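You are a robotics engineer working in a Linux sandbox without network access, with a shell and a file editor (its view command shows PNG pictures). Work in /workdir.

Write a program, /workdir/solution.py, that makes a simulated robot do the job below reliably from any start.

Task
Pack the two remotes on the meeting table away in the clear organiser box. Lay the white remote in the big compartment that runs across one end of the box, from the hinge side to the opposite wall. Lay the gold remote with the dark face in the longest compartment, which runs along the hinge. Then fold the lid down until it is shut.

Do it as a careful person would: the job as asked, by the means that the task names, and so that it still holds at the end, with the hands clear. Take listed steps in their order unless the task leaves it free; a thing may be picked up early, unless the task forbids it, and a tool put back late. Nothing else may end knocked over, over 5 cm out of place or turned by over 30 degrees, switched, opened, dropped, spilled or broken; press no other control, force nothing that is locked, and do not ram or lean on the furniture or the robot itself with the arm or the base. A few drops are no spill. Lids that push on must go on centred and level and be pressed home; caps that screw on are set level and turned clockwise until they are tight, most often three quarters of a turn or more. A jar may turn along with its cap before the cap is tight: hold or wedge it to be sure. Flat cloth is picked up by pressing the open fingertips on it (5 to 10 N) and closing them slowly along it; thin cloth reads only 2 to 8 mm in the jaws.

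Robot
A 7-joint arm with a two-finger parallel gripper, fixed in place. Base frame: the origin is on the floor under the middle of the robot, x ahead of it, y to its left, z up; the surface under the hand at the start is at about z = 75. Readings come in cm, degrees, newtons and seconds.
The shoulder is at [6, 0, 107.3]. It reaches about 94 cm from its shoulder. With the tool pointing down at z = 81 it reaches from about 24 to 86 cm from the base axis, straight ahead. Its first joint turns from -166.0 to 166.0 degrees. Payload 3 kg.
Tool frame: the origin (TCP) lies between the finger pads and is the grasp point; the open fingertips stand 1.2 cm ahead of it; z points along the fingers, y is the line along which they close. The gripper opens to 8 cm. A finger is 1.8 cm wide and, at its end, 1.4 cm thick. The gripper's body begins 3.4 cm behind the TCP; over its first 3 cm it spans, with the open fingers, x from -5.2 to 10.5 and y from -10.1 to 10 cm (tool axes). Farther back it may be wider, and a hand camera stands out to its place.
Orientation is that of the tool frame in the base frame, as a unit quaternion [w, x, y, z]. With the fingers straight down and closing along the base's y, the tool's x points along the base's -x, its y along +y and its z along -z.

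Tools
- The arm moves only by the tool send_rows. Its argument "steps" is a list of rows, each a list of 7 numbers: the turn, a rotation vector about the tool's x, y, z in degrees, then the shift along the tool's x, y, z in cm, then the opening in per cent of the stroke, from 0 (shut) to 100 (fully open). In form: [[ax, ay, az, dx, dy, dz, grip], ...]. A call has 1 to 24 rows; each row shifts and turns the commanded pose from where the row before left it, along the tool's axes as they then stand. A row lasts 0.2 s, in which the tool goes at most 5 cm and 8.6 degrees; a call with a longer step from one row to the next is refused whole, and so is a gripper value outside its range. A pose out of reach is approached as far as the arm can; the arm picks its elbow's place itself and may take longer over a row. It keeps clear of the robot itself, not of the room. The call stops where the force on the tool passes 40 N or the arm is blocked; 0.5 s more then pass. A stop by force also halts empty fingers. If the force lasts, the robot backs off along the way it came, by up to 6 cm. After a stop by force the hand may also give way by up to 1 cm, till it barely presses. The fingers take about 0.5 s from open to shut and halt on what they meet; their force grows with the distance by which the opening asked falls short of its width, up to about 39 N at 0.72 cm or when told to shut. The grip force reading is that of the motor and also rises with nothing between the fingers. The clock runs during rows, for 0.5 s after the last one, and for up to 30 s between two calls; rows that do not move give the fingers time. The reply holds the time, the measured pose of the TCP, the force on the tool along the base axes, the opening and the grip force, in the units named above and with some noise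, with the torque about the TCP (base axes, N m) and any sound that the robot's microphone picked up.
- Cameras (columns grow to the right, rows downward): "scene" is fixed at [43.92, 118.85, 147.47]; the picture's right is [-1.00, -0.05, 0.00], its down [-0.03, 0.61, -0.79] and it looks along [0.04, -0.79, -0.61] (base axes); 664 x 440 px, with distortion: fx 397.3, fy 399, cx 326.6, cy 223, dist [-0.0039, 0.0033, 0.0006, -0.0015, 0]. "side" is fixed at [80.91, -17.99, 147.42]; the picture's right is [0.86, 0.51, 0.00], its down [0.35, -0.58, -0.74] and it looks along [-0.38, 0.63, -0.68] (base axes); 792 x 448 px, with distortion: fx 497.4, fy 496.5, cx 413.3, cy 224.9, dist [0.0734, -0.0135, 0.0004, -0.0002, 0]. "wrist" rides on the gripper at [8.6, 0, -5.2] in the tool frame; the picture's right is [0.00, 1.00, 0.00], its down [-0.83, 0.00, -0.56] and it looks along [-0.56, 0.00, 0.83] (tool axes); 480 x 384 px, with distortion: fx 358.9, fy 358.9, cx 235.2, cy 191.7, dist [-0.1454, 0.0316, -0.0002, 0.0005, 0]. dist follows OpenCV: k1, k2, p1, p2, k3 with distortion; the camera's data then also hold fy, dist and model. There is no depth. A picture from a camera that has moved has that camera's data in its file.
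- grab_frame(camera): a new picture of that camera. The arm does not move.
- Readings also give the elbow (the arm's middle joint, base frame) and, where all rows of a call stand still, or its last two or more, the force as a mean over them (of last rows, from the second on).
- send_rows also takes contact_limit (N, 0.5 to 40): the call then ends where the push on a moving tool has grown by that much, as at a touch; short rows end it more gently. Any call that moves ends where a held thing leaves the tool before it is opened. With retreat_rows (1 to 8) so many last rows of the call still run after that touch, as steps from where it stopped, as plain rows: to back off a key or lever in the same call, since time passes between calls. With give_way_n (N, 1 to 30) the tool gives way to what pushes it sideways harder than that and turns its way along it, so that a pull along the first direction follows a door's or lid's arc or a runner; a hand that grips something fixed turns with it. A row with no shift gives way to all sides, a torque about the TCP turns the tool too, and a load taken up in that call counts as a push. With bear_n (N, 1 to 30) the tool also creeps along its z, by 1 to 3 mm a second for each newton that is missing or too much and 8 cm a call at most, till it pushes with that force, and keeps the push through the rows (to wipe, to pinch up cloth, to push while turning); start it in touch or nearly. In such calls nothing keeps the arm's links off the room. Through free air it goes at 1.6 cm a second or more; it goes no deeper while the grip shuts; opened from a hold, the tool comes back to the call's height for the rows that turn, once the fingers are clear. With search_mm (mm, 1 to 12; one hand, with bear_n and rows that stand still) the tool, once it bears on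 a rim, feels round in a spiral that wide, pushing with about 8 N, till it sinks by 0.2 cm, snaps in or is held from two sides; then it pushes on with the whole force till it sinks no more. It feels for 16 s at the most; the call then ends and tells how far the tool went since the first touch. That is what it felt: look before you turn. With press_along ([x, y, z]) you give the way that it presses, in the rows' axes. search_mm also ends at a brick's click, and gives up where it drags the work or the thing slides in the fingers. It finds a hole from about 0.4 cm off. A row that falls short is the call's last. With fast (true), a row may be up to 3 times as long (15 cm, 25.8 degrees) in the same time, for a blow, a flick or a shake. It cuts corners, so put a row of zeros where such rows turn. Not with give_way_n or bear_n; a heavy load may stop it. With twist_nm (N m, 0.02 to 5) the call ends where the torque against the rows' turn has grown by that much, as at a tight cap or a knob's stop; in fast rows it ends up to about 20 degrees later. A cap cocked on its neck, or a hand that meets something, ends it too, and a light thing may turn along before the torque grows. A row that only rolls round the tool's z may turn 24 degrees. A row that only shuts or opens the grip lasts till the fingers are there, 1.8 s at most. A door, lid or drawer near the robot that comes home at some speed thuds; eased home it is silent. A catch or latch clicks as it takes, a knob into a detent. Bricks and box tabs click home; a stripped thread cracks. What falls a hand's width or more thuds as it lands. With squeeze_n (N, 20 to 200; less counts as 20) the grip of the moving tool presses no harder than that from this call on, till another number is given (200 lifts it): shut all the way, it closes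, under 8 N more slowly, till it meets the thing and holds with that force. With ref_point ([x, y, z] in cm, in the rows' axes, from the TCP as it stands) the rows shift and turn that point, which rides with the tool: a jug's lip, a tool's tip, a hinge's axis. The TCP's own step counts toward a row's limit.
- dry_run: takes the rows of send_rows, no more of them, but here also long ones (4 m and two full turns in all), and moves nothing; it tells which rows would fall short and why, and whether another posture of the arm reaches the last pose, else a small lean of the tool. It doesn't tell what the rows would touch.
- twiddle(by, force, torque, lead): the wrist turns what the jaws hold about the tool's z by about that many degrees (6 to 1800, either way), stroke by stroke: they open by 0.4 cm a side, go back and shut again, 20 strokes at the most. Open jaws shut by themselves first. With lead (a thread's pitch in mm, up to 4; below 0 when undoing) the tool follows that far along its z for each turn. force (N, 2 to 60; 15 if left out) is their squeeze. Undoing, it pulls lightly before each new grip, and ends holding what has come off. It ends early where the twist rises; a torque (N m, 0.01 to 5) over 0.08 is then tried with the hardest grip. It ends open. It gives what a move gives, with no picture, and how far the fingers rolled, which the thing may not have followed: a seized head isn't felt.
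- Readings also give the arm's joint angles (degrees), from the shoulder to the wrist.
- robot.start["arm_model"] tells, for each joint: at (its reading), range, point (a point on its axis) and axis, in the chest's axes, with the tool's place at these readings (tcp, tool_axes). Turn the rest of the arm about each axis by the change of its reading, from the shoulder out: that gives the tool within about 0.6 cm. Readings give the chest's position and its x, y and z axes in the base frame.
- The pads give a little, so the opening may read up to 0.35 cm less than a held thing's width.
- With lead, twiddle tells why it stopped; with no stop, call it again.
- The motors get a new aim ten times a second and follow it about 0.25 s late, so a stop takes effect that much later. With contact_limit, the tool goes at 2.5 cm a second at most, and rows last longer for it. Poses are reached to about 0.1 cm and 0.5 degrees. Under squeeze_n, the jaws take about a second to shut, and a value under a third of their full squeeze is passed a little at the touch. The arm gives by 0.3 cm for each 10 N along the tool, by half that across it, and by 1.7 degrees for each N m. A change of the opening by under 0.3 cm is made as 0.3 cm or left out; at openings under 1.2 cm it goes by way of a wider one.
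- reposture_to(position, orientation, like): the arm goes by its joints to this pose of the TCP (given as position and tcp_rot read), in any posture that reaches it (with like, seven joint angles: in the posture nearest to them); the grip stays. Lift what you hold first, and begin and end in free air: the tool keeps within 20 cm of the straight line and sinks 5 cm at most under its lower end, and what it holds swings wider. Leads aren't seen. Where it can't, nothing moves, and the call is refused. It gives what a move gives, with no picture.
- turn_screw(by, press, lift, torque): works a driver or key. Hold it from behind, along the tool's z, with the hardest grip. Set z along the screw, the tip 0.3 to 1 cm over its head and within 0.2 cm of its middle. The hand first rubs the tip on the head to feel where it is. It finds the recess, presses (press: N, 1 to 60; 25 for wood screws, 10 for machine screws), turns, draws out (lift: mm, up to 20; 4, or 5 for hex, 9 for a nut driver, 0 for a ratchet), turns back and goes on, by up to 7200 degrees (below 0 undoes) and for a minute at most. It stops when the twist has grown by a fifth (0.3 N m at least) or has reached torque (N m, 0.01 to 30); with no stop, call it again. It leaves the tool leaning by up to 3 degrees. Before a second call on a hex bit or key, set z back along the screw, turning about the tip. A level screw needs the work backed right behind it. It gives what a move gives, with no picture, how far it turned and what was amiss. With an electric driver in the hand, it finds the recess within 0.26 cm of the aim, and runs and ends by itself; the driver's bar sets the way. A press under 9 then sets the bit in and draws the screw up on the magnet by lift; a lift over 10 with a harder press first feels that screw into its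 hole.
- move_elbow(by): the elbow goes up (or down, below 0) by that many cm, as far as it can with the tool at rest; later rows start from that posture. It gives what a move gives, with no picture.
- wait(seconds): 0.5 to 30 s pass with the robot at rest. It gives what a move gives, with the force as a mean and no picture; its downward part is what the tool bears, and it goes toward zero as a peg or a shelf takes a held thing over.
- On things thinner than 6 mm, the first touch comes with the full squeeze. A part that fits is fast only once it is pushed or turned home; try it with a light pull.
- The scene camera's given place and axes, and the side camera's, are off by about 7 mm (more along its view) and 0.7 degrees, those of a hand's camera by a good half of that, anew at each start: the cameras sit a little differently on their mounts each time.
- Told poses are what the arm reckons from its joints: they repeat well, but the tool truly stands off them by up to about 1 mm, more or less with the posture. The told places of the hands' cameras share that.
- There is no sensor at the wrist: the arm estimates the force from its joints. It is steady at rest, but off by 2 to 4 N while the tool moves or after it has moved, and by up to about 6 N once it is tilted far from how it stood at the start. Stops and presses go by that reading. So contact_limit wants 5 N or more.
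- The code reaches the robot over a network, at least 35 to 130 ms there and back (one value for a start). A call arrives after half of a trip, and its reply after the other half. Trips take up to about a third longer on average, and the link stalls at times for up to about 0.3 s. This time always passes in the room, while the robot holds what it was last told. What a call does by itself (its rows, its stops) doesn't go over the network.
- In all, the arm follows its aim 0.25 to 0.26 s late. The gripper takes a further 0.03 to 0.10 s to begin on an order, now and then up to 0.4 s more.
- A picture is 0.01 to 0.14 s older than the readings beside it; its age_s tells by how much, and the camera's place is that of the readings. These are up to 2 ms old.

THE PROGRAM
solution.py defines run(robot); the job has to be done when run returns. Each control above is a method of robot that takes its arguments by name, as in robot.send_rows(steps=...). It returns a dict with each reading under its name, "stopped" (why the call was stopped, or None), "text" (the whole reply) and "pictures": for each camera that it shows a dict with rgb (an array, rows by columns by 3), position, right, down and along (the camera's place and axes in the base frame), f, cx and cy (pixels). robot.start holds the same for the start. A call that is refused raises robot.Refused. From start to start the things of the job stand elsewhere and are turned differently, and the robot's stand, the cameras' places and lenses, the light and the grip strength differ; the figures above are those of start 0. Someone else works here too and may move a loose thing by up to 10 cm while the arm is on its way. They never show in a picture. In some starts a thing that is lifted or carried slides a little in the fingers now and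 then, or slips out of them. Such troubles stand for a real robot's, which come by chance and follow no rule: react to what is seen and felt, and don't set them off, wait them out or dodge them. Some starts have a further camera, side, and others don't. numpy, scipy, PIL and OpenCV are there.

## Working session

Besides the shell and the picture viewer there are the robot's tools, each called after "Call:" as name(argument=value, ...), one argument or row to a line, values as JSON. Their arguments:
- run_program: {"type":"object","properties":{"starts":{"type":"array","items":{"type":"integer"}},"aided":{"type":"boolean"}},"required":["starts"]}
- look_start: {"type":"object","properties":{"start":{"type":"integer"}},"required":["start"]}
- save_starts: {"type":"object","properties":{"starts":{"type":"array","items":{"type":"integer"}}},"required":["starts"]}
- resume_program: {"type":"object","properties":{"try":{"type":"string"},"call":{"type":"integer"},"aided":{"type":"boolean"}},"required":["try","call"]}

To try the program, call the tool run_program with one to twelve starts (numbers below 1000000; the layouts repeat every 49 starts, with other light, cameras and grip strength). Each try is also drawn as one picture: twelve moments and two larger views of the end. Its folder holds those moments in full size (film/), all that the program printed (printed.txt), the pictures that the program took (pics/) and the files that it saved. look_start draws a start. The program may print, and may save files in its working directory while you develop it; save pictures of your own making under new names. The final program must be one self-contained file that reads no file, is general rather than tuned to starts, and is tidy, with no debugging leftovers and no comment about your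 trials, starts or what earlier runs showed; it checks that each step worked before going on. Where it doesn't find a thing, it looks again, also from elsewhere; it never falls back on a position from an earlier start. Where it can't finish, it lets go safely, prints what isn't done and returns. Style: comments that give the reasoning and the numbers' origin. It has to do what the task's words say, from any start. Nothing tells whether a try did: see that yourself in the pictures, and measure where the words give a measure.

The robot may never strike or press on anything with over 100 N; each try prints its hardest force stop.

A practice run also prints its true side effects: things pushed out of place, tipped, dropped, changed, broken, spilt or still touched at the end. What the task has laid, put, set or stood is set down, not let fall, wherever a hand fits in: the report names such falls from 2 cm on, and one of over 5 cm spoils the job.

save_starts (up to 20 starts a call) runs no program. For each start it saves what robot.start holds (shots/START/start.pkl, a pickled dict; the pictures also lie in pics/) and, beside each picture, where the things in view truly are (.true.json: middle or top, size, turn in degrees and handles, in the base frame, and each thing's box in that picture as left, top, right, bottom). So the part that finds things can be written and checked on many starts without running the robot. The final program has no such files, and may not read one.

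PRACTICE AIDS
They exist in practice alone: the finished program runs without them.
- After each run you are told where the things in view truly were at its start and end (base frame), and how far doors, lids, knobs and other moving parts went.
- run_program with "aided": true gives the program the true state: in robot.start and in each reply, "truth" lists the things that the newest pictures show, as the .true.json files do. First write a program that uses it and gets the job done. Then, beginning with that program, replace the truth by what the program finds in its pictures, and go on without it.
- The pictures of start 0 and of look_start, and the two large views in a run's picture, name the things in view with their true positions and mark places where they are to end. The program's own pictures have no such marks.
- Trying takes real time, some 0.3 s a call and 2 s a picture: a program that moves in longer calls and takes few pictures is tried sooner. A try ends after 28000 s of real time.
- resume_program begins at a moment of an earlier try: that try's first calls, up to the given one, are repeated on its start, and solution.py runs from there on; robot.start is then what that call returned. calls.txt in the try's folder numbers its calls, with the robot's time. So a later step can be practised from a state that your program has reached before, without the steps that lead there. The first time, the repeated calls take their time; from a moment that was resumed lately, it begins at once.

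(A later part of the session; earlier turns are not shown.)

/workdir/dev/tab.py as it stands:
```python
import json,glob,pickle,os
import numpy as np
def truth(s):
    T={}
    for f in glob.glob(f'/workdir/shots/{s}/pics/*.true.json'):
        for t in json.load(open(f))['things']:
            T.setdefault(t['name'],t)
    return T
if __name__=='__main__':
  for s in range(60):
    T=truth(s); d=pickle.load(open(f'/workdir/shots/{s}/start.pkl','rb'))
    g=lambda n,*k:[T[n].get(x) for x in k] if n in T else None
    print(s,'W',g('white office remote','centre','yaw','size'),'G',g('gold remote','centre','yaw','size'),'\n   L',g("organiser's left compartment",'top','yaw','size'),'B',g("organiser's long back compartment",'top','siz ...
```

```bash
cd /workdir && cat dev/src/20_box.py dev/src/30_remotes.py
```

```text
# ---------------------------------------------------------------- the box

# The box's measures, taken from calibrated pictures of it.
RIM = 80.44
FLOOR = 75.2
BOX_MIDDLE, BOX_HALF = np.array([0.25, 0, 0]), (9.45, 16.85)
DIVIDERS = [((-0.23, -16.3), (-0.23, 6.2)), ((-8.7, 6.52), (9.1, 6.52)),
            ((-8.7, -8.29), (-0.5, -8.29)), ((-8.7, -0.37), (-0.5, -0.37))]
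RINGS = list(itertools.product((-6.01, 6.53), (-13.38, 13.43)))  # moulded in the floor
RING_RADIUS, RING_TOP = 1.36, 75.34


def off_dividers(points):
    return np.min([outside(points[..., :2] - np.add(a, b) / 2, np.subtract(b, a) / 2, 0)
                   for a, b in DIVIDERS], axis=0)


def box_stencil(points):
    """Bright thin lines along rim and dividers; greyer inside than the wood around."""
    rim = outside(points - BOX_MIDDLE, BOX_HALF, 2)
    lines = sum(share(np.exp(-(d / 0.3) ** 2)) - share(np.exp(-(d / 0.9) ** 2))
                for d in (rim, off_dividers(points)))
    return lines, share(rim < -1) - share((rim > 1) & (rim < 4) & (points[..., 0] < 6))


def spot_box(shot, near=None):
    """Likely poses of the box in one picture, to about 1 cm, as (score, pose)."""
    if near is None:
        xs, ys, yaws = np.arange(-15, 105, 0.3), np.arange(-95, 95, 0.3), np.arange(-135, 135, 2.5)
    else:
        xs, ys = near.p[:2, None] + np.arange(-33, 33, 0.3)
        yaws = near.yaw + np.arange(-40, 41, 2.0)
    area = sheet(xs, ys, RIM)
    blue, grey = shot.sample(shot.tone[..., 2].copy(), area), shot.sample(shot.blueness, area)
    lines = np.tanh((blue - smooth(blue, 2.5)) / 0.04)
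    grey = np.tanh((grey - np.nanmedian(grey)) / 0.2) * 0.3
    score, yaw = scan(area, [lines, grey], box_stencil, 23, yaws)
    return [(s, Pose(p.p * [1, 1, 0], p.R)) for s, p in peaks(area, score, yaw, 3, 4)]


def box_marks():
    """Points on the box's thin bright lines, and each line's direction there."""
    points, ways = [], []
    for a, b in DIVIDERS:
        line = np.linspace([*a, RIM], [*b, RIM], int(np.linalg.norm(np.subtract(a, b)) * 2))
        points += list(line)
        ways += [unit(line[1] - line[0])] * len(line)
    for middle, angle in itertools.product(RINGS, range(0, 360, 18)):
        spoke = level(*middle, RING_TOP, angle)
        points.append(spoke([RING_RADIUS, 0, 0]))
        ways.append(spoke.R[:, 1])
    return np.array(points), np.array(ways)


def profiles(shot, image, points, ways, offsets):
    """Cuts through image across lines: pixels, unit normals and values at offsets."""
    at = shot.pixels(points)
    along = shot.pixels(points + 0.05 * ways) - at
    along /= np.linalg.norm(along, axis=1, keepdims=True) + 1e-9
    normal = along[:, ::-1] * [1, -1]
    cut = at[:, None] + offsets[:, None] * normal[:, None]
    return at, normal, np.mean([pick(image, cut + k * along[:, None]) for k in (-1, 0, 1)], axis=0)


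def ridges(shot, points, ways, reach):
    """The bright line within reach pixels of each point: found?, its pixel, its normal."""
    offsets = np.arange(-reach - 2.5, reach + 2.51, 0.25)
    at, normal, cut = profiles(shot, cv2.GaussianBlur(shot.tone[..., 2], (0, 0), 0.7), points, ways, offsets)
    left, middle, right = cut[:, :-20], cut[:, 10:-10], cut[:, 20:]
    # A line is brighter than both its sides, which the edge of a lamp's reflection is not.
    height = np.nan_to_num(middle - np.maximum(left, right))
    best = np.where(height > 0.02, middle - (left + right) / 2, 0).argmax(axis=1)
    found = height[np.arange(len(at)), best] > 0.03
    return found, at + offsets[10 + best, None] * normal, normal


def fit_box(shots, box, fix, calibrate=False):
    """Fit the box's lines to hand-camera pictures: pose, camera fix, share of lines met.

    With calibrate, and pictures from several sides, the camera's seat on its mount
    (off by about 0.4 cm and 0.4 degrees) is fitted too.
    """
    points, ways = box_marks()

    def unpack(x):
        return level(x[0], x[1], 0, x[2]), x[3:] if calibrate else fix

    def misfit(x):
        pose, mount = unpack(x)
        return np.concatenate([((shot.correct(mount).pixels(pose(points)) - at) * normal).sum(axis=1)[found]
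                               for shot, (found, at, normal) in zip(shots, seen)] + [x[3:] * 2])

    x = np.r_[box.p[:2], box.yaw, fix if calibrate else []]
    for reach in (12, 8, 5, 3, 2):
        box, mount = unpack(x)
        seen = [ridges(shot.correct(mount), box(points), ways @ box.R.T, reach) for shot in shots]
        if sum(found.sum() for found, _, _ in seen) < 20:
            return box, fix, 0.0
        x = least_squares(misfit, x, loss="cauchy", f_scale=reach / 4).x
    return (*unpack(x), (np.abs(misfit(x)) < 0.8).sum() / len(points) / len(shots))
# ---------------------------------------------------------------- the remotes

# A remote's frame lies in the middle of its face: x towards the display, z out of the face.
# face lists what is printed on it, measured in averaged close views, as
# (log brightness against the table, xs, ys, half length, half width, corner radius).
Remote = namedtuple("Remote", "name length width face")
THICK = 1.8
WHITE = Remote("white", 15.0, 4.9, [
    (0.6, [0], [0], 7.5, 2.45, 0.8),
    (0.3, [-6.5], [0], 0.33, 1.5, 0.1),
    (-0.2, [-5.33], [1.33], 0.32, 0.32, 0),
    (0.4, [-4.0, -2.9, -1.8], [-1.27, 0, 1.27], 0.4, 0.6, 0.35),
    (0.4, [-0.5], [-0.88, 0.88], 0.42, 0.85, 0.4),
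    (0.4, [1.15], [-1.5, 1.5], 0.68, 0.55, 0.5),
    (0.35, [1.15], [0], 0.78, 0.78, 0.78),
    (0.3, [4.55], [0], 1.85, 1.48, 0)])
GOLD = Remote("gold", 13.7, 4.7, [
    (0.4, [0], [0], 6.85, 2.33, 0.7),
    (-0.5, [0], [0], 6.35, 1.92, 0.4),
    (-0.1, [-5.28], [0], 0.2, 1.08, 0.1),
    (0.1, [-3.41], [-0.9, 0.9], 0.34, 0.67, 0.3),
    (0.1, [-2.26, -1.31, -0.35], [-1.16, 0, 1.16], 0.3, 0.45, 0.28),
    (0.1, [0.82], [-1.16, 0, 1.16], 0.43, 0.48, 0.4),
    (-0.3, [3.83], [0], 1.77, 1.56, 0)])


def outline(remote, points):
    return outside(points, (remote.length / 2, remote.width / 2), 0.7)


def draw(remote, points, step):
    image = np.zeros(points.shape[:2], np.float32)
    for tone, xs, ys, *half, corner in remote.face:
        for middle in grid(xs, ys, [0]):
            cover = np.clip(0.5 - outside(points - middle, half, corner) / step, 0, 1)
            image += cover * (tone - image)
    return image


def relief(image, step, grain):
    """Details from grain to 0.6 cm, clipped so that glare counts no more than print."""
    detail = np.tanh((smooth(image, grain / step) - smooth(image, 0.6 / step)) / 0.12)
    return np.where(np.isfinite(image), detail, np.nan)


def spot_remote(shot, remote, area, count):
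    """Likely poses of a remote lying flat in the level area, as (likeness, pose)."""
    step = area[1, 0, 0] - area[0, 0, 0]

    def stencil(points):
        edge = outline(remote, points)
        look = relief(draw(remote, points, step), step, 0.15) * (edge < 0.6)
        return look / np.abs(look).sum(), share(edge < -0.5) - share((edge > 0.5) & (edge < 2))

    grey = shot.sample(shot.blueness, area)
    maps = [relief(shot.sample(shot.light, area), step, 0.15),
            np.tanh((grey - np.nanmedian(grey)) / 0.2) * 0.3]
    score, yaw = scan(area, maps, stencil, 10, range(0, 360, 5))
    fits = [fit_remote(shot, remote, end, FLAT, (0.3, 0.15))
            for _, pose in peaks(area, score, yaw, count, 3)
            for end in (pose, pose @ level(0, 0, 0, 180))]
    return sorted(fits, key=lambda fit: -fit[0])


# The ways a remote can be off, as shifts along and turns about its own x, y, z.
FLAT = [0, 1, 5]
GRIPPED = [0, 2, 4]
FREE = [0, 1, 2, 3, 4, 5]


def fit_remote(shot, remote, pose, free, grains, hidden=None):
    """Shift the drawn face onto the picture, coarse to fine: likeness (up to 1) and pose."""
    step = 0.1
    points = sheet(np.arange(-9, 9, step), np.arange(-4, 4, step))
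    drawing = draw(remote, points, step)
    light = shot.light if hidden is None else np.where(hidden, np.nan, shot.light)

    def placed(x):
        change = np.zeros(6)
        change[free] = x - 10  # kept off zero, so that the derivatives' relative steps are even
        return pose @ Pose(change[:3], turn(change[3:] * 8))

    def misfit(x):
        seen = relief(shot.sample(light, placed(x)(points)), step, grain)[mask]
        known = np.isfinite(seen)
        a, b = np.nan_to_num(seen), look * known
        return a / (np.linalg.norm(a) + 1e-6) - b / (np.linalg.norm(b) + 1e-6), known.mean()

    x, mask = np.full(len(free), 10.0), outline(remote, points) < 0.4
    for grain in grains:
        look = relief(drawing, step, grain)[mask]
        x = least_squares(lambda x: misfit(x)[0], x, diff_step=0.003, max_nfev=12, ftol=1e-3,
                          bounds=(5, 15)).x
    error, shown = misfit(x)
    return (1 - error @ error / 2) * min(1, shown / 0.5), placed(x)
```

```bash
cd /workdir && cat dev/src/40_room.py dev/src/50_plan.py
```

```text
# ---------------------------------------------------------------- clearances

HINGE = np.array([10.35, 0, 80.3])
LID_LENGTH = 19.85
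STANDING = 86.0  # the hinge's friction holds the lid only from about 85 to 88 degrees
DOWN = np.diag([1.0, -1.0, -1.0])  # tool pointing down, the camera towards +x
# Middle and half sizes of each remote's compartment, and the direction of its length.
BAYS = {"white": (np.array([0.25, 11.58, 0]), (9.25, 5.0), 0),
        "gold": (np.array([4.68, -5.1, 0]), (4.8, 11.5), 90)}


def lid_frame(box, angle):
    """On the hinge, x from the lid's front edge to the hinge, z out of its top."""
    return box @ Pose(HINGE, turn([0, angle, 0]))


def loop(x0, x1, y0, y1, z, step):
    """Points round a level rectangle."""
    xs, ys = (np.linspace(a, b, int(np.ceil(abs(b - a) / step)) + 1) for a, b in ((x0, x1), (y0, y1)))
    return np.r_[grid(xs, [y0, y1], [z]), grid([x0, x1], ys[1:-1], [z]).reshape(-1, 3)]


# The gripper's housing, a box on it and the camera, as cuts across the tool's z:
# (x from, x to, half width, distance behind the TCP), measured in pictures and by touch.
HOUSING = np.concatenate([loop(x0, x1, -y, y, -back, 1.0) for x0, x1, y, back in [
    (-1.8, 1.8, 9.2, 3.4), (-1.3, 1.3, 10.05, 4.3), (-2.3, 2.3, 9.5, 4.6), (-2.2, 2.2, 10.1, 6),
    (-3.2, 3.2, 8.5, 7), (-2.2, 2.2, 10.1, 9), (-3.2, 3.2, 8, 11), (-5.2, -3, 1.8, 4.5),
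    (-5.2, -3, 1.8, 9.3), (3, 6, 1.7, 5), (7.3, 7.3, 1.7, 3.7), (9.7, 9.7, 1.7, 5),
    (11.2, 11.2, 1.7, 7.3)]])


def finger_points(opening):
    """The fingers, 1.4 thick at the tips, widen outwards to 2.55 at their roots."""
    zs = np.arange(1.2, -3.4, -0.35)
    thick = np.interp(-zs, [-1.2, 0.3, 2.2], [1.4, 1.45, 2.55])
    edges = [grid([-0.9, 0.9], [opening / 2, opening / 2 + t], [z]) for z, t in zip(zs, thick)]
    finger = np.concatenate(edges + [loop(-0.9, 0.9, opening / 2, opening / 2 + 1.4, 1.2, 0.5)])
    return np.r_[finger, finger * [1, -1, 1]]


def remote_points(remote):
    x, y = remote.length / 2, remote.width / 2
    return np.r_[loop(-x, x, -y, y, 0, 0.5), loop(-x, x, -y, y, -THICK, 0.5)]


def wrist(tool):
    """The wrist's middle, 20.7 behind the TCP and 8.8 aside towards the shoulder; and that way."""
    z = tool.R[..., 2]
    back = tool.p - 20.7 * z
    inward = SHOULDER - back
    inward = unit(inward - z * (inward * z).sum(axis=-1, keepdims=True))
    return back + 8.8 * inward, inward


def heading(tool):
    """The hand's roll on the wrist: 0 with the camera towards the robot."""
    inward, x = wrist(tool)[1], tool.R[..., 0]
    sine = (np.cross(x, inward) * tool.R[..., 2]).sum(axis=-1)
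    return wrap(np.degrees(np.arctan2(sine, (x * inward).sum(axis=-1))) - 45) + 45


def aimed(p, z, roll):
    """The tool at p, pointing along z, with the given heading."""
    x = turn(-z * roll) @ wrist(Pose(p, np.c_[z, z, z]))[1]
    return Pose(p, np.c_[x, np.cross(z, x), z])


def stretch(tool):
    return np.linalg.norm(wrist(tool)[0] - SHOULDER, axis=-1)


def overreach(tool):
    """Above 0 where the arm can't take a pose.  By its joint ranges the wrist gets from
    20 to 71.9 from the shoulder, and the heading from -119 to 209."""
    span = stretch(tool)
    return np.max([span - 71.4, 21 - span, (np.abs(heading(tool) - 45) - 155) / 5], axis=0)


def within_reach(tool):
    """The same pose, shifted level towards or away from the shoulder as far as needed."""
    outward = unit((tool.p - SHOULDER) * [1, 1, 0])
    for _ in range(5):
        tool = tool.moved(outward * (np.clip(stretch(tool), 23, 71) - stretch(tool)))
    return tool


def arm_points(tool):
    """Middles of balls of radius 5.5 that cover wrist and forearm, with the elbow up."""
    joint = wrist(tool)[0]
    way = unit(SHOULDER - joint)
    span = np.clip(np.linalg.norm(SHOULDER - joint, axis=-1, keepdims=True), 20, 72)
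    cosine = (span ** 2 + 39.3 ** 2 - 32.7 ** 2) / (2 * span * 39.3)  # forearm and upper arm
    forearm = way * cosine + unit(UP - way * way[:, 2:]) * np.sqrt(np.maximum(1 - cosine ** 2, 0))
    hand = tool([[0, 0, -14], [0, -4, -14], [0, 0, -18], [0, 0, -22]])
    return np.concatenate([hand, joint[:, None] + forearm[:, None] * np.c_[[0, 5, 10, 16, 22]]], axis=1)


def prism(side, z, low, high):
    """Distance from a body that spans low to high in z and whose outline is side away."""
    return beyond(side, np.maximum(z - high, low - z))


class Room:
    """What is known to stand on the table."""

    lid_top = 1.45

    def __init__(self, box, lid):
        self.box, self.lid = box, lid
        self.remotes = {}

    def box_gap(self, points):
        q = self.box.local(points)
        side = np.minimum(np.abs(outside(q - BOX_MIDDLE, BOX_HALF, 2)) - 0.25, off_dividers(q) - 0.08)
        return prism(side, q[..., 2], 0, RIM + 0.05)

    def lid_gap(self, points):
        """The lid is a tray; a hand touches its inside 0.9 behind the plane of its edge."""
        q = lid_frame(self.box, self.lid).local(points)
        side = outside(q - [-10.1, 0, 0], (9.75, 17.2), 2)
        latch = outside(q - [-20.4, 0, 0], (0.8, 2.2), 0)
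        return np.min([prism(side, q[..., 2], 0.9, self.lid_top), prism(latch, q[..., 2], -2.2, 1),
                       prism(np.abs(side + 0.15) - 0.15, q[..., 2], 0, 1.45)], axis=0)

    def gap(self, points, but=None):
        gaps = [self.box_gap(points), self.lid_gap(points) - 0.2]  # a touch would topple the lid
        for remote in (WHITE, GOLD):
            if remote is not but and remote.name in self.remotes:
                q = self.remotes[remote.name].local(points)
                gaps.append(prism(outline(remote, q), q[..., 2], -THICK, 0))
        return np.min(gaps, axis=0)

    def clearance(self, tools, opening, remote=None, held=None):
        """Least gap of hand, arm and a held remote for each of a stack of tool poses."""
        hand = tools(np.r_[finger_points(opening), HOUSING])
        gaps = [self.gap(hand, remote), hand[..., 2] - TABLE, self.gap(arm_points(tools), remote) - 5.7]
        if held is not None:
            load = tools(held(remote_points(remote)))
            gaps += [self.gap(load, remote), load[..., 2] - TABLE + 0.5]
        return np.concatenate(gaps, axis=1).min(axis=1)


class Bay(Room):
    """The room made solid around one compartment and behind the lid, so that a search
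    for a pose in it always feels which way is out."""

    lid_top = 40

    def __init__(self, room, remote):
        super().__init__(room.box, room.lid)
        self.middle, self.half, _ = BAYS[remote.name]

    def box_gap(self, points):
        q = self.box.local(points)
        return beyond(-outside(q - self.middle, self.half, 0.5), q[..., 2] - RIM - 0.05)
# ---------------------------------------------------------------- plans

SAFE = 0.3  # least gap: the box is known to about 0.15, the tool to 0.1
RELEASE = 0.5  # how much wider than a remote the fingers open inside the box
HIGH = 107.0  # a TCP height that passes over the standing lid, whose latch is at 102
FORK_GAP = 4.4  # leaves 1.45 to either side of the lid's 1.5 deep edge

Grip = namedtuple("Grip", "tool opening along bite")


def blend(a, b, t):
    """A pose between two others; the hand rolls the way that its last joint allows."""
    roll = heading(a) + t * (heading(b) - heading(a))
    return aimed(a.p + t * (b.p - a.p), unit(a.R[:, 2] + t * (b.R[:, 2] - a.R[:, 2])), roll)


def fill(poses, step, swing):
    """The way through poses in steps of at most that length and about that turn."""
    way = []
    for a, b in zip(poses, poses[1:]):
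        length, angle = a.apart(b)
        count = max(1, int(np.ceil(max(length / step, max(angle, abs(heading(b) - heading(a))) / swing))))
        way += [blend(a, b, (i + 1) / count) for i in range(count)]
    return way


def plan_route(room, start, end, opening, remote=None, held=None):
    """The lowest clear way between two poses: straight, by a point before the box, or over it."""
    def at_least(tool, z):
        return within_reach(tool.moved(UP * (z - tool.p[2]))) if tool.p[2] < z - 0.1 else tool

    ends = room.clearance(stack([start, end]), opening, remote, held).min()
    for z in (0, max(start.p[2], end.p[2]), 90, 96, HIGH, HIGH + 6):
        a, b = at_least(start, z), at_least(end, z)
        middle = blend(a, b, 0.5)
        vias = [room.box([u, v, middle.p[2]]) for u, v in ((-10, 12), (-18, 0), (-8, 27), (-20, 22))]
        vias.sort(key=lambda p: np.linalg.norm(p - middle.p))
        for via in [[]] + [[aimed(p, middle.R[:, 2], heading(middle))] for p in vias]:
            way = [start, a, *via, b, end]
            steps = stack(fill(way, 0.7, 4))
            if (overreach(steps).max() < max(overreach(start), 0) + 0.3
                    and room.clearance(steps, opening, remote, held).min() >= min(1.0, ends - 0.1)):
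                return [pose for last, pose in zip(way, way[1:]) if pose is not last]
    return None


def plan_grips(room, remote, pose):
    """Clear grips across a remote's width that are in reach, the surest first.

    A grip near an end leaves the other end free to go into the box first.  Pitching the
    tool gains reach; a slight roll or a shallow bite lifts the hand over the box's rim.
    """
    end = remote.length / 2 - 1.25  # the pads just fit between here and the rounded corners
    along, pitch, roll, flip, depth = grid(
        np.array([-1, -0.75, -0.5, 0, 0.5, 0.75, 1]) * end, [0, -10, 10, -20, 20, -28, 28, -35, 35],
        [0, -3, 3, -6, 6, -9, 9], [0, 180], [1.4, 1.15, 0.9, 0.7]).T
    R = tilted(0, pitch, roll) @ tilted(flip, 0, 0) @ DOWN
    tips = (grid([-0.9, 0.9], [-remote.width / 2, remote.width / 2], [1.2]) @ np.swapaxes(R, 1, 2))[..., 2]
    p = np.c_[along - 0.6 * R[:, 0, 2], 0 * along, -depth - tips.min(axis=1)]
    bite = depth - remote.width * np.abs(R[:, 2, 1])  # of the higher finger
    tools = pose @ Pose(p, R)
    unseen = R[:, 0, 0] * along > 0  # the camera looks at the short end and misses a slide
    cost = (3 * (1.4 - bite) + 0.02 * np.abs(pitch) + 0.03 * np.abs(roll) + 0.5 * unseen
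            + 0.2 * np.maximum(overreach(tools) + 3, 0) + 0.002 * np.abs(heading(tools) - 45))
    usable = np.flatnonzero((overreach(tools) < 0) & (bite > 0.45))
    found = []
    for play, risk in ((2.0, 0), (1.1, 0.3), (RELEASE + 0.1, 1.0)):
        if usable.size:
            gap = room.clearance(Pose(tools.p[usable], tools.R[usable]), remote.width + play, remote)
            found += [(cost[i] + risk, Grip(Pose(tools.p[i], tools.R[i]), remote.width + play, along[i] / end,
                                            bite[i])) for i in usable[gap >= SAFE - 0.05]]
            usable = usable[gap < SAFE - 0.05]
    return found


def settled(held):
    """A remote's pose in the tool's frame once the pads have squared and centred it."""
    x, y = unit(held.R[:, 0] * [1, 0, 1]), np.array([0, np.sign(held.R[1, 1]), 0])
    return Pose(held.p * [1, 0, 1], np.c_[x, y, np.cross(x, y)])


def plan_layings(room, remote, held):
    """Tool poses that lay a held remote into its compartment, the lowest first.

    The fingers' roots barely fit between the walls, and the hand is too wide to stand
    upright beside the lid.  So the remote goes in aslant, its free end on the floor.
    """
    bay, body = Bay(room, remote), remote_points(remote)
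    direction = BAYS[remote.name][2]
    slack = bay.half - np.roll([remote.length / 2 + 1.2, remote.width / 2], direction // 90)

    def judge(x, way):
        u, v, yaw, slope, roll = x
        R = tilted(direction + way + yaw, slope, roll)
        z = FLOOR + 0.1 - (body @ np.swapaxes(R, 1, 2))[..., 2].min(axis=1)
        laid = room.box @ Pose(bay.middle + np.c_[u, v, z], R)
        tools = laid @ held.inverse()
        gap = np.minimum(bay.clearance(tools, remote.width + RELEASE), bay.gap(laid(body)).min(axis=1) - 0.3)
        height = laid([[0, 0, -THICK / 2]])[:, 0, 2] - FLOOR - THICK / 2
        return height, np.maximum(SAFE - gap, overreach(tools) + 0.5), tools

    def cost(x, way):
        height, lack, _ = judge(x, way)
        return height + 0.02 * np.abs(x[2]) + 0.02 * np.abs(x[4]) + 20 * np.maximum(lack, 0)

    found = []
    for way in (0, 180):
        x = differential_evolution(cost, [(-s, s) for s in slack] + [(-12, 12), (-36, 36), (-38, 38)], (way,),
                                   maxiter=80, tol=0.005, seed=0, polish=False, vectorized=True,
                                   updating="deferred").x
        height, lack, tools = judge(x[:, None], way)
        if lack[0] < 0.03 and height[0] < 4.3:
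            found.append((height[0], Pose(tools.p[0], tools.R[0])))
    return sorted(found, key=lambda laying: laying[0])


def fork(box, angle, v, side, depth=1.2, back=0.0):
    """The tool with the lid's front edge between its open fingers, resting on the lower one.

    The tool leans 10 degrees at the standing lid and 42 at the shut one: enough for the
    lower finger to carry the edge, and little enough for the housing to clear the table.
    """
    R = box.R @ tilted(0, -np.interp(angle, [0, STANDING], [42, 10]), 0) @ tilted(90 * side, 0, 0) @ DOWN
    edge = lid_frame(box, angle)([-LID_LENGTH, v, 0])
    return Pose(edge + (FORK_GAP / 2 - back) * side * R[:, 1] + (depth - 1.2) * R[:, 2], R)
```

```bash
cd /workdir && cat dev/src/60_arm.py dev/src/70_job.py; cat dev/data.py
```

```text
# ---------------------------------------------------------------- the arm

class Arm:
    """Moves through poses given in the base frame."""

    def __init__(self, robot):
        self.robot = robot
        self.reading = robot.start
        self.order = 100.0  # the opening last asked for, in per cent

    @property
    def tool(self):
        w, x, y, z = self.reading["tcp_rot"]
        return Pose(np.array(self.reading["position"], float), Rotation.from_quat([x, y, z, w]).as_matrix())

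    @property
    def opening(self):
        return self.reading["grip_width"]

    def rows(self, way):
        return [[*map(float, np.r_[turn_between(a.R, b.R), a.local(b.p)]), self.order]
                for a, b in zip([self.tool] + way, way)]

    def can(self, poses):
        """Whether the arm itself reaches all along the way through poses."""
        for step in (8, 12, 20, 40, 400):
            way = fill([self.tool] + poses, step, min(step * 4, 100))
            if len(way) <= 24:
                break
        try:
            return "would fall short" not in self.robot.dry_run(steps=self.rows(way[:24]))["text"]
        except self.robot.Refused:
            return False

    def send(self, rows, **options):
        """False if the rows ended at a touch that contact_limit was waiting for."""
        self.reading = self.robot.send_rows(steps=rows, **options)
        why = self.reading["stopped"]
        if why and "as much as was asked" not in why:
            raise Mishap(why)
        return not why

    def move(self, poses, step=3.0, exact=True, **options):
        """Go through poses in rows of step cm; False if a touch ended the move."""
        way = fill([self.tool] + poses, step, 6.0)
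        for first in range(0, len(way), 22):
            part = way[first:first + 22]
            if not self.send(self.rows(fill([self.tool, part[0]], 4, 7)[:3] + part[1:]), **options):
                return False
            miss, twist = self.tool.apart(part[-1])
            if exact and (miss > 1 or twist > 4):
                raise Mishap("the arm fell short of its way")
        return True

    def feel(self, poses, step=0.5):
        """Move slowly and stop at a touch; the force reading is off by up to 4 N in motion."""
        return self.move(poses, step, contact_limit=7)

    def open(self, width, rows=1):
        self.order = float(np.clip(width / 8 * 100, 0, 100))
        self.send([[0, 0, 0, 0, 0, 0, self.order]] * rows)

    def shot(self, camera):
        return Shot(self.robot.grab_frame(camera=camera)["pictures"][camera])
# ---------------------------------------------------------------- the job

FACE = TABLE + THICK


class Job:
    def __init__(self, robot):
        self.arm = Arm(robot)
        self.fixed = [name for name in robot.start["pictures"] if name != "wrist"]
        self.fix = np.zeros(6)  # the hand camera's true seat on its mount
        self.offsets = {}  # how far each fixed camera sees things from where they are
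        self.room = None
        self.load = None  # the remote in the fingers and its pose in the tool's frame
        self.done = []

    # ------------------------------------------------------------ moving and looking

    def route(self, start, end, opening, load=None):
        return plan_route(self.room, start, end, opening, *(load or ()))

    def go(self, end):
        """Take the hand, and what it holds, to a pose by a clear way."""
        way = self.route(self.arm.tool, end, self.arm.opening, self.load)
        if way is None:
            raise Mishap("there is no clear way for the hand")
        self.arm.move(way, 3.0 if self.load else 4.0)

    def look(self):
        return self.arm.shot("wrist").correct(self.fix)

    def fixed_shots(self):
        for name in self.fixed:
            shot = self.arm.shot(name)
            shot.eye = shot.eye.moved(-self.offsets.get(name, np.zeros(3)))
            yield name, shot

    @staticmethod
    def view(target, roll, back=8):
        """A pose above the lid's height whose camera has the target well in view."""
        tool = aimed(np.array([*target[:2], HIGH]), -UP, roll)
        return within_reach(tool.moved(back * tool.R[:, 0]))

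    def box_view(self, box, swing=0):
        """The camera stays before the lid, which would hide the box."""
        toward = wrap(bearing(SHOULDER - box.p) - box.yaw - 180)
        return self.view(box([-1, 0, 0]), np.clip(toward + swing, -88, 88) - toward, 12)

    def overhead(self, end):
        """A move above everything on the table, for when the box's place is not known."""
        start = self.arm.tool
        self.arm.move([within_reach(start.moved(UP * max(HIGH - start.p[2], 0))), end], 4.0)

    # ------------------------------------------------------------ the box

    def survey(self):
        """Find the box roughly, then exactly from three sides, which calibrates the hand camera."""
        seen = {name: spot_box(self.arm.shot(name)) for name in self.fixed}
        guesses = [pose for _, pose in sorted(sum(seen.values(), []), key=lambda guess: -guess[0])]
        sweep = [level(0, 0, 0, yaw) @ level(62, 0, 0, 0) for yaw in (0, 30, -30, 60, -60, 90, -90)]
        for guess in guesses[:3] + sweep:
            if not 35 < np.linalg.norm((guess.p - SHOULDER)[:2]) < 90:
                continue
            self.overhead(self.box_view(guess))
            shots = [self.look()]
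            box, _, met = fit_box(shots, spot_box(shots[0], guess)[0][1], self.fix, calibrate=True)
            if met < 0.45:
                continue
            for swing in (-80, 80):
                self.overhead(self.box_view(box, swing))
                shots.append(self.look())
            box, fix, met = fit_box(shots, box, self.fix, calibrate=True)
            if met > 0.5:
                self.room, self.fix = Room(box, STANDING), fix
                for name, guesses in seen.items():
                    close = [pose.p - box.p for _, pose in guesses if np.all(np.less(pose.apart(box), (6, 6)))]
                    self.offsets[name] = close[0] if close else np.zeros(3)
                return
        raise GiveUp("the box was not found")

    def refit_box(self, shot):
        """Follow the light box, which any touch may have shifted."""
        for guess in (lambda: self.room.box, lambda: spot_box(shot, self.room.box)[0][1]):
            box, _, met = fit_box([shot], guess(), self.fix)
            if met > 0.5:
                self.room.box = box
                return True
        return False

    # ------------------------------------------------------------ finding a remote

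    def sightings(self, remote):
        """Where the fixed cameras suggest that a remote lies, as (likeness, pose)."""
        xs, ys = self.room.box.p[:2, None] + np.arange(-65, 65, 0.25)
        found = [fit for _, shot in self.fixed_shots() for fit in spot_remote(shot, remote, sheet(xs, ys, FACE), 4)
                 if 15 < np.linalg.norm((fit[1].p - SHOULDER)[:2]) < 105]
        found.sort(key=lambda fit: -fit[0])
        return [fit for i, fit in enumerate(found) if all(fit[1].apart(other)[0] > 6 for _, other in found[:i])]

    def recognise(self, shot, remote, near):
        """The remote's pose if this hand-camera picture shows it clearly."""
        xs, ys = near[:2, None] + np.arange(-26, 26, 0.2)
        likeness, pose = spot_remote(shot, remote, sheet(xs, ys, FACE), 3)[0]
        return pose if likeness > 0.62 else None

    def find(self, remote):
        for _, guess in self.sightings(remote)[:4]:
            for roll in (0, 70):
                self.go(self.view(guess.p, roll))
                pose = self.recognise(self.look(), remote, guess.p)
                if pose is not None:
                    return pose
        raise GiveUp(f"the {remote.name} remote was not found")

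    def at_home(self, remote, pose):
        middle, half, _ = BAYS[remote.name]
        corners = self.room.box.local(pose(remote_points(remote)))
        return outside(corners - middle, half, 0).max() < 0.6 and corners[:, 2].max() < RIM - 1

    # ------------------------------------------------------------ moving a remote

    def choose(self, remote, pose):
        """A grip and a laying that the arm can carry out."""
        least = 0.5 if remote is WHITE else 1
        grips = [(cost + 1 - abs(grip.along), grip) for cost, grip in plan_grips(self.room, remote, pose)
                 if grip.bite > 1.1 and abs(grip.along) >= least]
        for _, grip in sorted(grips, key=lambda entry: entry[0])[:12]:
            above = self.above(grip.tool, 9)
            held = settled(grip.tool.inverse() @ pose)
            reach = self.route(self.arm.tool, above, grip.opening)
            if reach is None or not self.arm.can(reach + [grip.tool]):
                continue
            for _, laying in plan_layings(self.room, remote, held)[:2]:
                carry = self.route(self.above(grip.tool, 6.5), self.over(laying), remote.width, (remote, held))
                if carry is not None and self.arm.can(reach + [grip.tool] + carry + [laying]):
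                    return grip, laying
        return None

    @staticmethod
    def above(tool, height):
        return within_reach(tool.moved(height * UP))

    def over(self, laying):
        """The remote clear of the rim, on a way in that runs parallel to the leaning lid."""
        return laying.moved(self.room.box.R @ [-0.5, 0, 6.5])

    def take(self, remote, pose, grip):
        """Grip the remote, after a last close look in case it has been moved."""
        arm = self.arm
        arm.open(grip.opening)
        self.go(self.above(grip.tool, 9))
        likeness, seen = fit_remote(self.look(), remote, pose, FLAT, (0.3, 0.1))
        shift, twist = seen.apart(pose)
        print('close look', likeness, shift, twist)
        if likeness < 0.5 or shift > 0.8 or twist > 3:
            raise Mishap(f"the {remote.name} remote is no longer where it was")
        tool = seen @ pose.inverse() @ grip.tool
        arm.move([tool.moved(3 * UP)], 2.0)
        if not arm.feel([tool]):
            raise Mishap("the fingers met something on their way down")
        arm.open(0)
        if abs(arm.opening - remote.width + 0.1) > 0.35:
            raise Mishap(f"the fingers did not close squarely on the {remote.name} remote")
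        self.load = remote, settled(tool.inverse() @ seen)
        del self.room.remotes[remote.name]

    def in_hand(self):
        remote, held = self.load
        tool = self.arm.tool
        likeness, pose = fit_remote(self.look(), remote, tool @ held, GRIPPED, (0.3, 0.1))
        return likeness, tool.inverse() @ pose

    def lay(self, laying):
        arm, (remote, held) = self.arm, self.load
        first = self.in_hand()
        arm.move([self.above(arm.tool, 6.5)], 1.5)
        self.go(self.over(laying))
        now = self.in_hand()
        print('in hand', first[0], now[0], held.local(first[1].p), first[1].local(now[1].p), turn_between(first[1].R, now[1].R))
        if not arm.feel([laying]):
            print('touch', arm.tool.p - laying.p)
        arm.open(remote.width + RELEASE, rows=3)
        self.load = None
        arm.move([self.over(laying)], 1.0)
        arm.open(8)

    def pack(self, remote):
        for _ in range(6):
            try:
                pose = self.room.remotes[remote.name] = self.find(remote)
                plan = self.choose(remote, pose)
                if plan is None:
                    raise GiveUp("no plan")
                self.take(remote, pose, plan[0])
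                self.lay(plan[1])
                self.go(self.box_view(self.room.box))
                shot = self.look()
                self.refit_box(shot)
                pose = self.recognise(shot, remote, self.room.box.p)
                print('home', pose is not None and self.at_home(remote, pose))
                return
            except Mishap as mishap:
                print(mishap)
                self.load = None
                self.arm.open(7)
                self.arm.move([self.above(self.arm.tool, 8)])

    # ------------------------------------------------------------ the lid

    def shut_lid(self):
        arm, box = self.arm, self.room.box
        arm.open(FORK_GAP)
        for v, side in itertools.product((9, -9, 12, -12), (-1, 1)):
            enter = fork(box, STANDING, v, side, back=1.45)
            down = [fork(box, angle, v, side) for angle in np.linspace(82, 5, 12)]
            off = [fork(box, angle, v, side, depth) for angle, depth in ((3, 0.75), (0, 0), (-1, -0.4), (-1, -1))]
            before = enter.moved(-6 * enter.R[:, 2])
            if overreach(stack([before] + down + off)).max() > -1:
                continue
            way = self.route(arm.tool, before, FORK_GAP)
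            if way is None or not arm.can(way + [enter] + down[::3] + off[-1:]):
                continue
            arm.move(way)
            arm.move([enter], 1.5)
            arm.move(down, 1.0)
            arm.move(off, 0.25)
            arm.move([off[-1].moved(-5 * off[-1].R[:, 2] + 3 * UP)], 2.0)
            self.room.lid = 0.0
            return
        raise GiveUp("the lid is out of reach")


def run(robot):
    job = Job(robot)
    try:
        job.survey()
        for remote in (WHITE, GOLD):
            job.room.remotes[remote.name] = job.sightings(remote)[0][1]
        for remote in (WHITE, GOLD):
            job.pack(remote)
        job.shut_lid()
        job.go(job.box_view(job.room.box))
    except (GiveUp, Mishap) as why:
        print("Not done:", why)
import pickle,glob,numpy as np,json
from tab import truth
def boxtruth(T):
    L=np.array(T["organiser's left compartment"]['top']); K=np.array(T["organiser's long back compartment"]['top'])
    a=T["organiser's left compartment"]['yaw']+90; u=np.array([np.cos(np.radians(a)),np.sin(np.radians(a))]); v=np.array([-u[1],u[0]])
    c=(L[:2]-.25*u-11.7*v+K[:2]-4.75*u+5.2*v+np.array(T['organiser lid']['pivot'][:2])-10.35*u)/3
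    return c[0],c[1],a
def start(s): return pickle.load(open(f'/workdir/shots/{s}/start.pkl','rb'))
def load(*parts):
    g={}
    exec(compile(''.join(open(f).read()+'\n\n' for f in sorted(glob.glob('/workdir/dev/src/*.py'))),'sol','exec'),g)
    return g
```

View /workdir/start0/pics/000_scene.png

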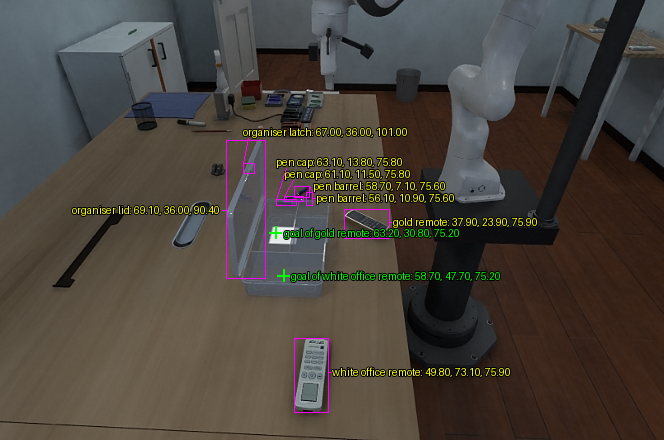

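```bash
cd /workdir && ls runs | tail -20; ls runs/014_start35; cat runs/014_start35/printed.txt | cut -c1-230; cat dev/lay.py; cat dev/t11.py; cat dev/pk.py; cat dev/mont.py
```

```text
005_start36
006_start29
007_start26
008_start30
009_start30
010_start30
011_start30
012_start46
013_start15
013_start16
013_start2
013_start25
013_start28
013_start35
013_start41
013_start8
014_start1
014_start12
014_start35
014_start5
calls.txt
film
film.png
p001_scene.pkl
p002_side.pkl
p004_wrist.pkl
p006_wrist.pkl
p009_wrist.pkl
p010_scene.pkl
p011_side.pkl
p012_scene.pkl
p013_side.pkl
p014_scene.pkl
p015_side.pkl
p017_wrist.pkl
p023_wrist.pkl
p027_wrist.pkl
p031_scene.pkl
p032_side.pkl
p035_wrist.pkl
p041_wrist.pkl
p045_wrist.pkl
p048_wrist.pkl
p055_wrist.pkl
p056_scene.pkl
p057_side.pkl
p059_wrist.pkl
p064_wrist.pkl
p068_wrist.pkl
p073_scene.pkl
p074_side.pkl
p076_wrist.pkl
pics
printed.txt
solution.py
#1 pic scene shot<survey<g
#2 pic side shot<survey<g
#3 t7.6 move<overhead<survey<g n7 p[47.68, 29.45, 106.98] F[2.9, 0.4, 0.4] w8.0 q[33, -6, 2, 126, 0, 60, 0]  
     lid 86.0 [68.8, 36.0, 80.3] | [52.6, 78.2, 75.9] 149.0 0 | [37.4, 23.5, 75.9] -180.0 0
#4 pic wrist shot<look<survey<g
#5 t12.2 move<overhead<survey<g n17 p[49.14, 44.67, 107.04] F[1.7, -0.2, -1.8] w8.0 q[40, 13, 6, 102, -2, 65, 92]  
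#6 pic wrist shot<look<survey<g
#7 t17.3 move<overhead<survey<g n22 p[55.73, 28.21, 107.0] F[1.5, 0.6, -0.5] w8.0 q[24, 4, 6, 114, 0, 62, -34]  
#8 t18.9 move<overhead<survey<g n5 p[57.22, 24.08, 106.99] F[1.0, 1.1, -1.2] w8.0 q[20, 3, 5, 115, 0, 62, -63]  
#9 pic wrist shot<look<survey<g
== survey box [58.42 36.13] 0.12 fix [ 0.01 -0.   -0.35 -0.18  0.04  0.05] 23.4s 
#10 pic scene shot<fixed_shots<sightings
#11 pic side shot<fixed_shots<sightings
#12 pic scene shot<fixed_shots<sightings
#13 pic side shot<fixed_shots<sightings
#14 pic scene shot<fixed_shots<sightings<find<pack
#15 pic side shot<fixed_shots<sightings<find<pack
#16 t41.2 move<go<find<pack n11 p[45.53, 66.01, 106.98] F[1.3, 1.5, -0.9] w8.0 q[55, 50, 10, 44, -8, 87, 2]  
#17 pic wrist shot<look<find<pack
#18 dry every row is in reach
#19 dry every row is in reach
#20 t45.3 open<take<pack n1 p[45.54, 65.99, 106.99] F[1.6, 1.5, -0.4] w6.9 q[55, 50, 10, 44, -8, 87, 2]  
#21 t50.3 move<go<take<pack n22 p[48.29, 71.0, 91.54] F[-0.2, 0.3, -1.6] w6.9 q[40, 54, 27, 74, -34, 33, -114]  
#22 t52.5 move<go<take<pack n8 p[49.13, 72.73, 85.88] F[1.5, 0.3, -0.8] w6.9 q[39, 63, 28, 69, -50, 21, -152]  
#23 pic wrist shot<look<take<pack
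close look 0.88392895 0.38203232738245835 0.1336030129239853
#24 t53.9 move<take<pack n3 p[49.23, 72.46, 80.01] F[2.4, 0.8, -1.7] w6.9 q[41, 70, 25, 65, -52, 18, -151]  
#25 t55.9 move<feel<take<pack n7 p[49.15, 72.4, 76.85] F[1.6, 0.7, -0.6] w6.9 q[42, 74, 24, 62, -52, 17, -151]  
#26 t57.4 open<take<pack n1 p[49.18, 72.36, 76.81] F[2.2, 1.0, -1.0] w4.91 q[42, 74, 24, 62, -52, 17, -151]  
     lid 86.0 [68.8, 36.0, 80.3] | [52.7, 78.2, 75.9] 149.0 0 | [37.4, 23.5, 75.9] -180.0 0
#27 pic wrist shot<look<in_hand<lay<pack
#28 t59.0 move<lay<pack n5 p[49.16, 72.38, 82.86] F[1.4, 0.6, -1.4] w0.0 q[40, 66, 26, 68, -52, 19, -151] stopped in row 5: the held thing left the tool; the commanded pose is now the measured one 
     lid 86.0 [68.8, 36.0, 80.3] | [52.8, 78.0, 75.9] 149.0 0 | [37.4, 23.5, 75.9] -180.0 0
stopped in row 5: the held thing left the tool; the commanded pose is now the measured one
#29 t60.1 open<pack n1 p[49.18, 72.36, 82.84] F[1.6, 0.4, -2.0] w6.98 q[40, 66, 26, 68, -51, 19, -151]  
#30 t61.3 move<pack n3 p[49.09, 72.3, 90.74] F[1.6, 0.8, -0.7] w6.98 q[37, 58, 30, 73, -49, 24, -153]  
#31 pic scene shot<fixed_shots<sightings<find<pack
#32 pic side shot<fixed_shots<sightings<find<pack
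#33 t72.6 move<go<find<pack n22 p[46.66, 67.75, 102.35] F[2.2, 0.8, -0.7] w6.98 q[47, 45, 19, 64, -15, 64, -46]  
#34 t75.2 move<go<find<pack n9 p[45.6, 65.84, 107.02] F[2.1, -0.2, -1.2] w6.98 q[54, 49, 11, 46, -9, 86, 3]  
#35 pic wrist shot<look<find<pack
#36 dry every row is in reach
#37 dry every row is in reach
#38 t78.8 open<take<pack n1 p[45.6, 65.83, 107.02] F[2.0, 0.2, -1.8] w6.98 q[54, 49, 11, 46, -9, 86, 3]  
#39 t83.8 move<go<take<pack n22 p[48.28, 70.87, 91.52] F[1.8, -0.6, -0.9] w6.98 q[40, 56, 28, 68, -32, 42, -117]  
#40 t86.0 move<go<take<pack n8 p[49.37, 72.63, 85.9] F[2.8, 1.7, -2.4] w6.98 q[39, 65, 32, 64, -45, 32, -158]  
#41 pic wrist shot<look<take<pack
close look 0.8971827 0.34918608046567484 0.15456614609030467
#42 t87.6 move<take<pack n4 p[49.27, 72.4, 79.99] F[1.6, 1.2, -1.3] w6.98 q[40, 71, 29, 61, -47, 28, -157]  
#43 t89.6 move<feel<take<pack n7 p[49.32, 72.24, 76.77] F[1.8, 0.4, 0.8] w6.98 q[41, 75, 28, 58, -47, 27, -158]  
#44 t91.1 open<take<pack n1 p[49.35, 72.21, 76.74] F[1.6, 0.4, 1.0] w4.9 q[41, 75, 28, 58, -47, 27, -158]  
#45 pic wrist shot<look<in_hand<lay<pack
#46 t92.8 move<lay<pack n5 p[49.34, 72.21, 83.17] F[2.6, 1.1, -2.7] w4.9 q[39, 67, 30, 64, -46, 30, -158]  
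     lid 86.0 [68.8, 36.0, 80.3] | [52.8, 78.0, 82.4] 149.0 0 | [37.4, 23.5, 75.9] -180.0 0
#47 t95.9 move<go<lay<pack n11 p[51.36, 47.7, 86.12] F[2.1, 0.3, -0.9] w4.91 q[32, 32, 16, 110, -42, 33, -100]  
     lid 86.0 [68.8, 36.0, 80.3] | [57.9, 47.7, 84.2] 90.0 10 | [37.4, 23.5, 75.9] -180.0 0
#48 pic wrist shot<look<in_hand<lay<pack
in hand 0.8477322 0.81626844 [0.02 0.   0.03] [ 0.01  0.   -0.05] [-0.   -0.82 -0.  ]
#49 t99.4 move<feel<lay<pack n14 p[52.07, 47.74, 79.55] F[2.0, -0.9, -2.1] w4.9 q[35, 41, 12, 106, -47, 28, -96]  
     lid 86.0 [68.8, 36.0, 80.3] | [58.6, 47.7, 77.6] 90.0 10 | [37.4, 23.5, 75.9] -180.0 0
#50 t100.8 open<lay<pack n3 p[52.09, 47.73, 79.57] F[1.3, 0.5, -2.2] w5.4 q[35, 41, 12, 106, -47, 28, -96]  
     lid 86.0 [68.8, 36.0, 80.3] | [58.6, 47.7, 76.1] 90.0 0 | [37.4, 23.5, 75.9] -180.0 0
#51 t102.8 move<lay<pack n7 p[51.56, 47.64, 85.99] F[2.7, -0.6, -1.2] w5.4 q[32, 33, 16, 110, -42, 33, -100]  
#52 t103.8 open<lay<pack n1 p[51.56, 47.65, 86.0] F[2.5, -0.4, -1.3] w8.0 q[32, 33, 16, 110, -42, 33, -100]  
#53 t108.8 move<go<pack n22 p[48.08, 31.4, 104.47] F[1.6, 0.2, -1.5] w8.0 q[24, -3, 13, 127, -1, 55, -15]  
#54 t110.0 move<go<pack n3 p[47.66, 29.25, 107.12] F[1.2, 0.9, -2.8] w8.0 q[23, -7, 12, 126, 1, 61, -1]  
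#55 pic wrist shot<look<pack
== refit_box box [58.42 36.13] 0.17 fix [ 0.01 -0.   -0.35 -0.18  0.04  0.05] 0.0s True
home True
#56 pic scene shot<fixed_shots<sightings<find<pack
#57 pic side shot<fixed_shots<sightings<find<pack
#58 t119.1 move<go<find<pack n5 p[31.04, 18.97, 106.88] F[1.4, 0.1, -1.6] w8.0 q[29, -44, 8, 158, 6, 66, -6]  
#59 pic wrist shot<look<find<pack
#60 dry every row is in reach
#61 dry every row is in reach
#62 t123.1 open<take<pack n1 p[31.09, 19.01, 106.93] F[1.2, 0.3, -1.6] w6.7 q[29, -44, 8, 158, 6, 66, -6]  
#63 t125.6 move<go<take<pack n9 p[37.53, 29.28, 85.59] F[2.5, 0.9, -1.9] w6.7 q[36, 5, 6, 151, -2, 24, -46]  
#64 pic wrist shot<look<take<pack
close look 0.8931822 0.13419853142144464 0.4852271588465697
#65 t127.0 move<take<pack n3 p[37.38, 29.36, 79.63] F[2.9, -0.1, -2.9] w6.7 q[37, 16, 5, 150, -6, 14, -43]  
#66 t129.0 move<feel<take<pack n7 p[37.22, 29.32, 76.64] F[2.0, 1.6, 0.2] w6.7 q[39, 22, 3, 148, -8, 10, -42]  
#67 t130.5 open<take<pack n1 p[37.25, 29.34, 76.64] F[1.6, 0.2, -0.2] w4.66 q[39, 22, 3, 148, -8, 10, -42]  
     lid 86.0 [68.8, 36.0, 80.3] | [58.6, 47.7, 76.1] 90.0 0 | [37.3, 23.5, 75.9] -179.0 0
#68 pic wrist shot<look<in_hand<lay<pack
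#69 t132.3 move<lay<pack n5 p[37.23, 29.34, 83.12] F[2.2, -0.2, -1.8] w4.66 q[36, 9, 7, 151, -4, 20, -45]  
     lid 86.0 [68.8, 36.0, 80.3] | [58.6, 47.7, 76.1] 90.0 0 | [37.3, 23.5, 82.4] -179.0 0
#70 t133.6 move<go<lay<pack n9 p[47.61, 33.36, 85.86] F[1.2, 0.8, -0.8] w0.0 q[34, 16, 4, 141, -7, 7, -44] stopped in row 4: the held thing left the tool; the commanded pose is now the measured one 
     lid 86.0 [68.8, 36.0, 80.3] | [58.6, 47.7, 76.1] 90.0 0 | [42.5, 27.0, 75.9] 180.0 0
stopped in row 4: the held thing left the tool; the commanded pose is now the measured one
#71 t134.8 open<pack n1 p[47.65, 33.33, 85.88] F[2.5, 0.8, -0.4] w6.98 q[34, 16, 4, 141, -7, 7, -44]  
#72 t136.0 move<pack n3 p[47.58, 33.36, 93.87] F[2.0, 1.3, -2.2] w6.98 q[31, 4, 8, 141, -2, 18, -48]  
#73 pic scene shot<fixed_shots<sightings<find<pack
#74 pic side shot<fixed_shots<sightings<find<pack
#75 t144.3 move<go<find<pack n9 p[36.18, 22.61, 106.93] F[2.1, -0.8, -2.0] w6.98 q[26, -31, 10, 149, 6, 62, -5]  
#76 pic wrist shot<look<find<pack
Not done: no plan
from tab import *
def boxpose(T):
    L=T["organiser's left compartment"]; a=np.radians(L['yaw']+90)
    u=np.array([np.cos(a),np.sin(a)]); v=np.array([-u[1],u[0]])
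    p=np.array(T['organiser lid']['pivot'][:2])
    return p-10.35*u,a,u,v
if __name__=='__main__':
  for s in range(49):
    T=truth(s); c,a,u,v=boxpose(T); o=f'{s:2d} box {c.round(1)} {np.degrees(a):4.0f} sh({(np.array([6,0])-c)@u:5.1f},{(np.array([6,0])-c)@v:5.1f})'
    for n in('white office remote','gold remote'):
        p=np.array(T[n]['centre'][:2]); ax=T[n]['yaw']+90
        rad=np.degrees(np.arctan2(p[1],p[0]-6))
        o+=f' | uv({(p-c)@u:5.1f},{(p-c)@v:5.1f}) ax{(ax-np.degrees(a)+90)%180-90:4.0f} r{np.hypot(p[0]-6,p[1]):5.1f} off{(ax-rad+90)%180-90:4.0f}'
    print(o)
import time,sys
from data import *
G=load(); globals().update(G)
np.set_printoptions(suppress=True,linewidth=200)
def job(s):
    T=truth(s); x,y,a=boxtruth(T); room=Room(level(x,y,0,a),86); o=f'{s:2d}'
    for rem,nm in((WHITE,'white office remote'),(GOLD,'gold remote')): room.remotes[rem.name]=level(*T[nm]['centre'][:2],76.8,T[nm]['yaw']+90)
    for rem in(WHITE,GOLD):
        t=time.time(); pose=room.remotes[rem.name]; room.lid=86; gs=plan_grips(room,rem,pose); tag=''
        if not gs: room.lid=0; gs=plan_grips(room,rem,pose); tag='SHUT'; room.lid=86
        if not gs: o+=' | NONE'; continue
        good=[(c+(1-abs(g.along))*.8,g) for c,g in gs if g.bite>=1.1 and abs(g.along)>=(0.5 if rem is WHITE else 1)]
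        if not good: tag+=' STAGE'
        c,g=min(good or gs,key=lambda x:x[0]); R=pose.R.T@g.tool.R
        o+=f' | {tag} n {len(gs)} a {g.along:.2f} bite {g.bite:.2f} open {g.opening:.1f} pitch {np.degrees(np.arcsin(R[0,2])):.0f} roll {np.degrees(np.arcsin(R[2,1])):.0f} {"unseen" if R[0,0]*g.along>0 else ""} str {stretch(g.tool):.1f} h {heading(g.tool):.0f}'
        if good:
            L=plan_layings(room,rem,settled(g.tool.inverse()@pose)); o+=' lay '+str([(round(h,1),int(heading(p))) for h,p in L]).replace('np.float64','')
        o+=f' {time.time()-t:.0f}s'
    return o
from multiprocessing import Pool
with Pool(2) as P:
    for o in P.imap(job,range(49)): print(o)
import sys,pickle,cv2
from mont import mont
run=sys.argv[1]; names=sys.argv[4:]
mont([pickle.load(open(f'{run}/{n}.pkl','rb'))['rgb'][:,:,::-1].copy() for n in names],'/workdir/dev/m1.png',int(sys.argv[2]),int(sys.argv[3]),names)
import sys,cv2,numpy as np
def mont(files,out,cols=3,w=660,labels=None):
    ims=[]
    for i,f in enumerate(files):
        im=cv2.imread(f) if isinstance(f,str) else f
        im=cv2.resize(im,(w,int(im.shape[0]*w/im.shape[1])),interpolation=cv2.INTER_AREA if w<im.shape[1] else cv2.INTER_CUBIC)
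        cv2.putText(im,labels[i] if labels else (f[-30:] if isinstance(f,str) else str(i)),(4,14),0,0.5,(0,255,255),1)
        ims.append(im)
    h=max(i.shape[0] for i in ims)
    ims=[np.pad(i,((0,h-i.shape[0]),(0,0),(0,0))) for i in ims]
    while len(ims)%cols: ims.append(np.zeros_like(ims[0]))
    cv2.imwrite(out,np.vstack([np.hstack(ims[i:i+cols]) for i in range(0,len(ims),cols)]))
if __name__=='__main__':
    mont(sys.argv[4:],sys.argv[1],int(sys.argv[2]),int(sys.argv[3]))
```

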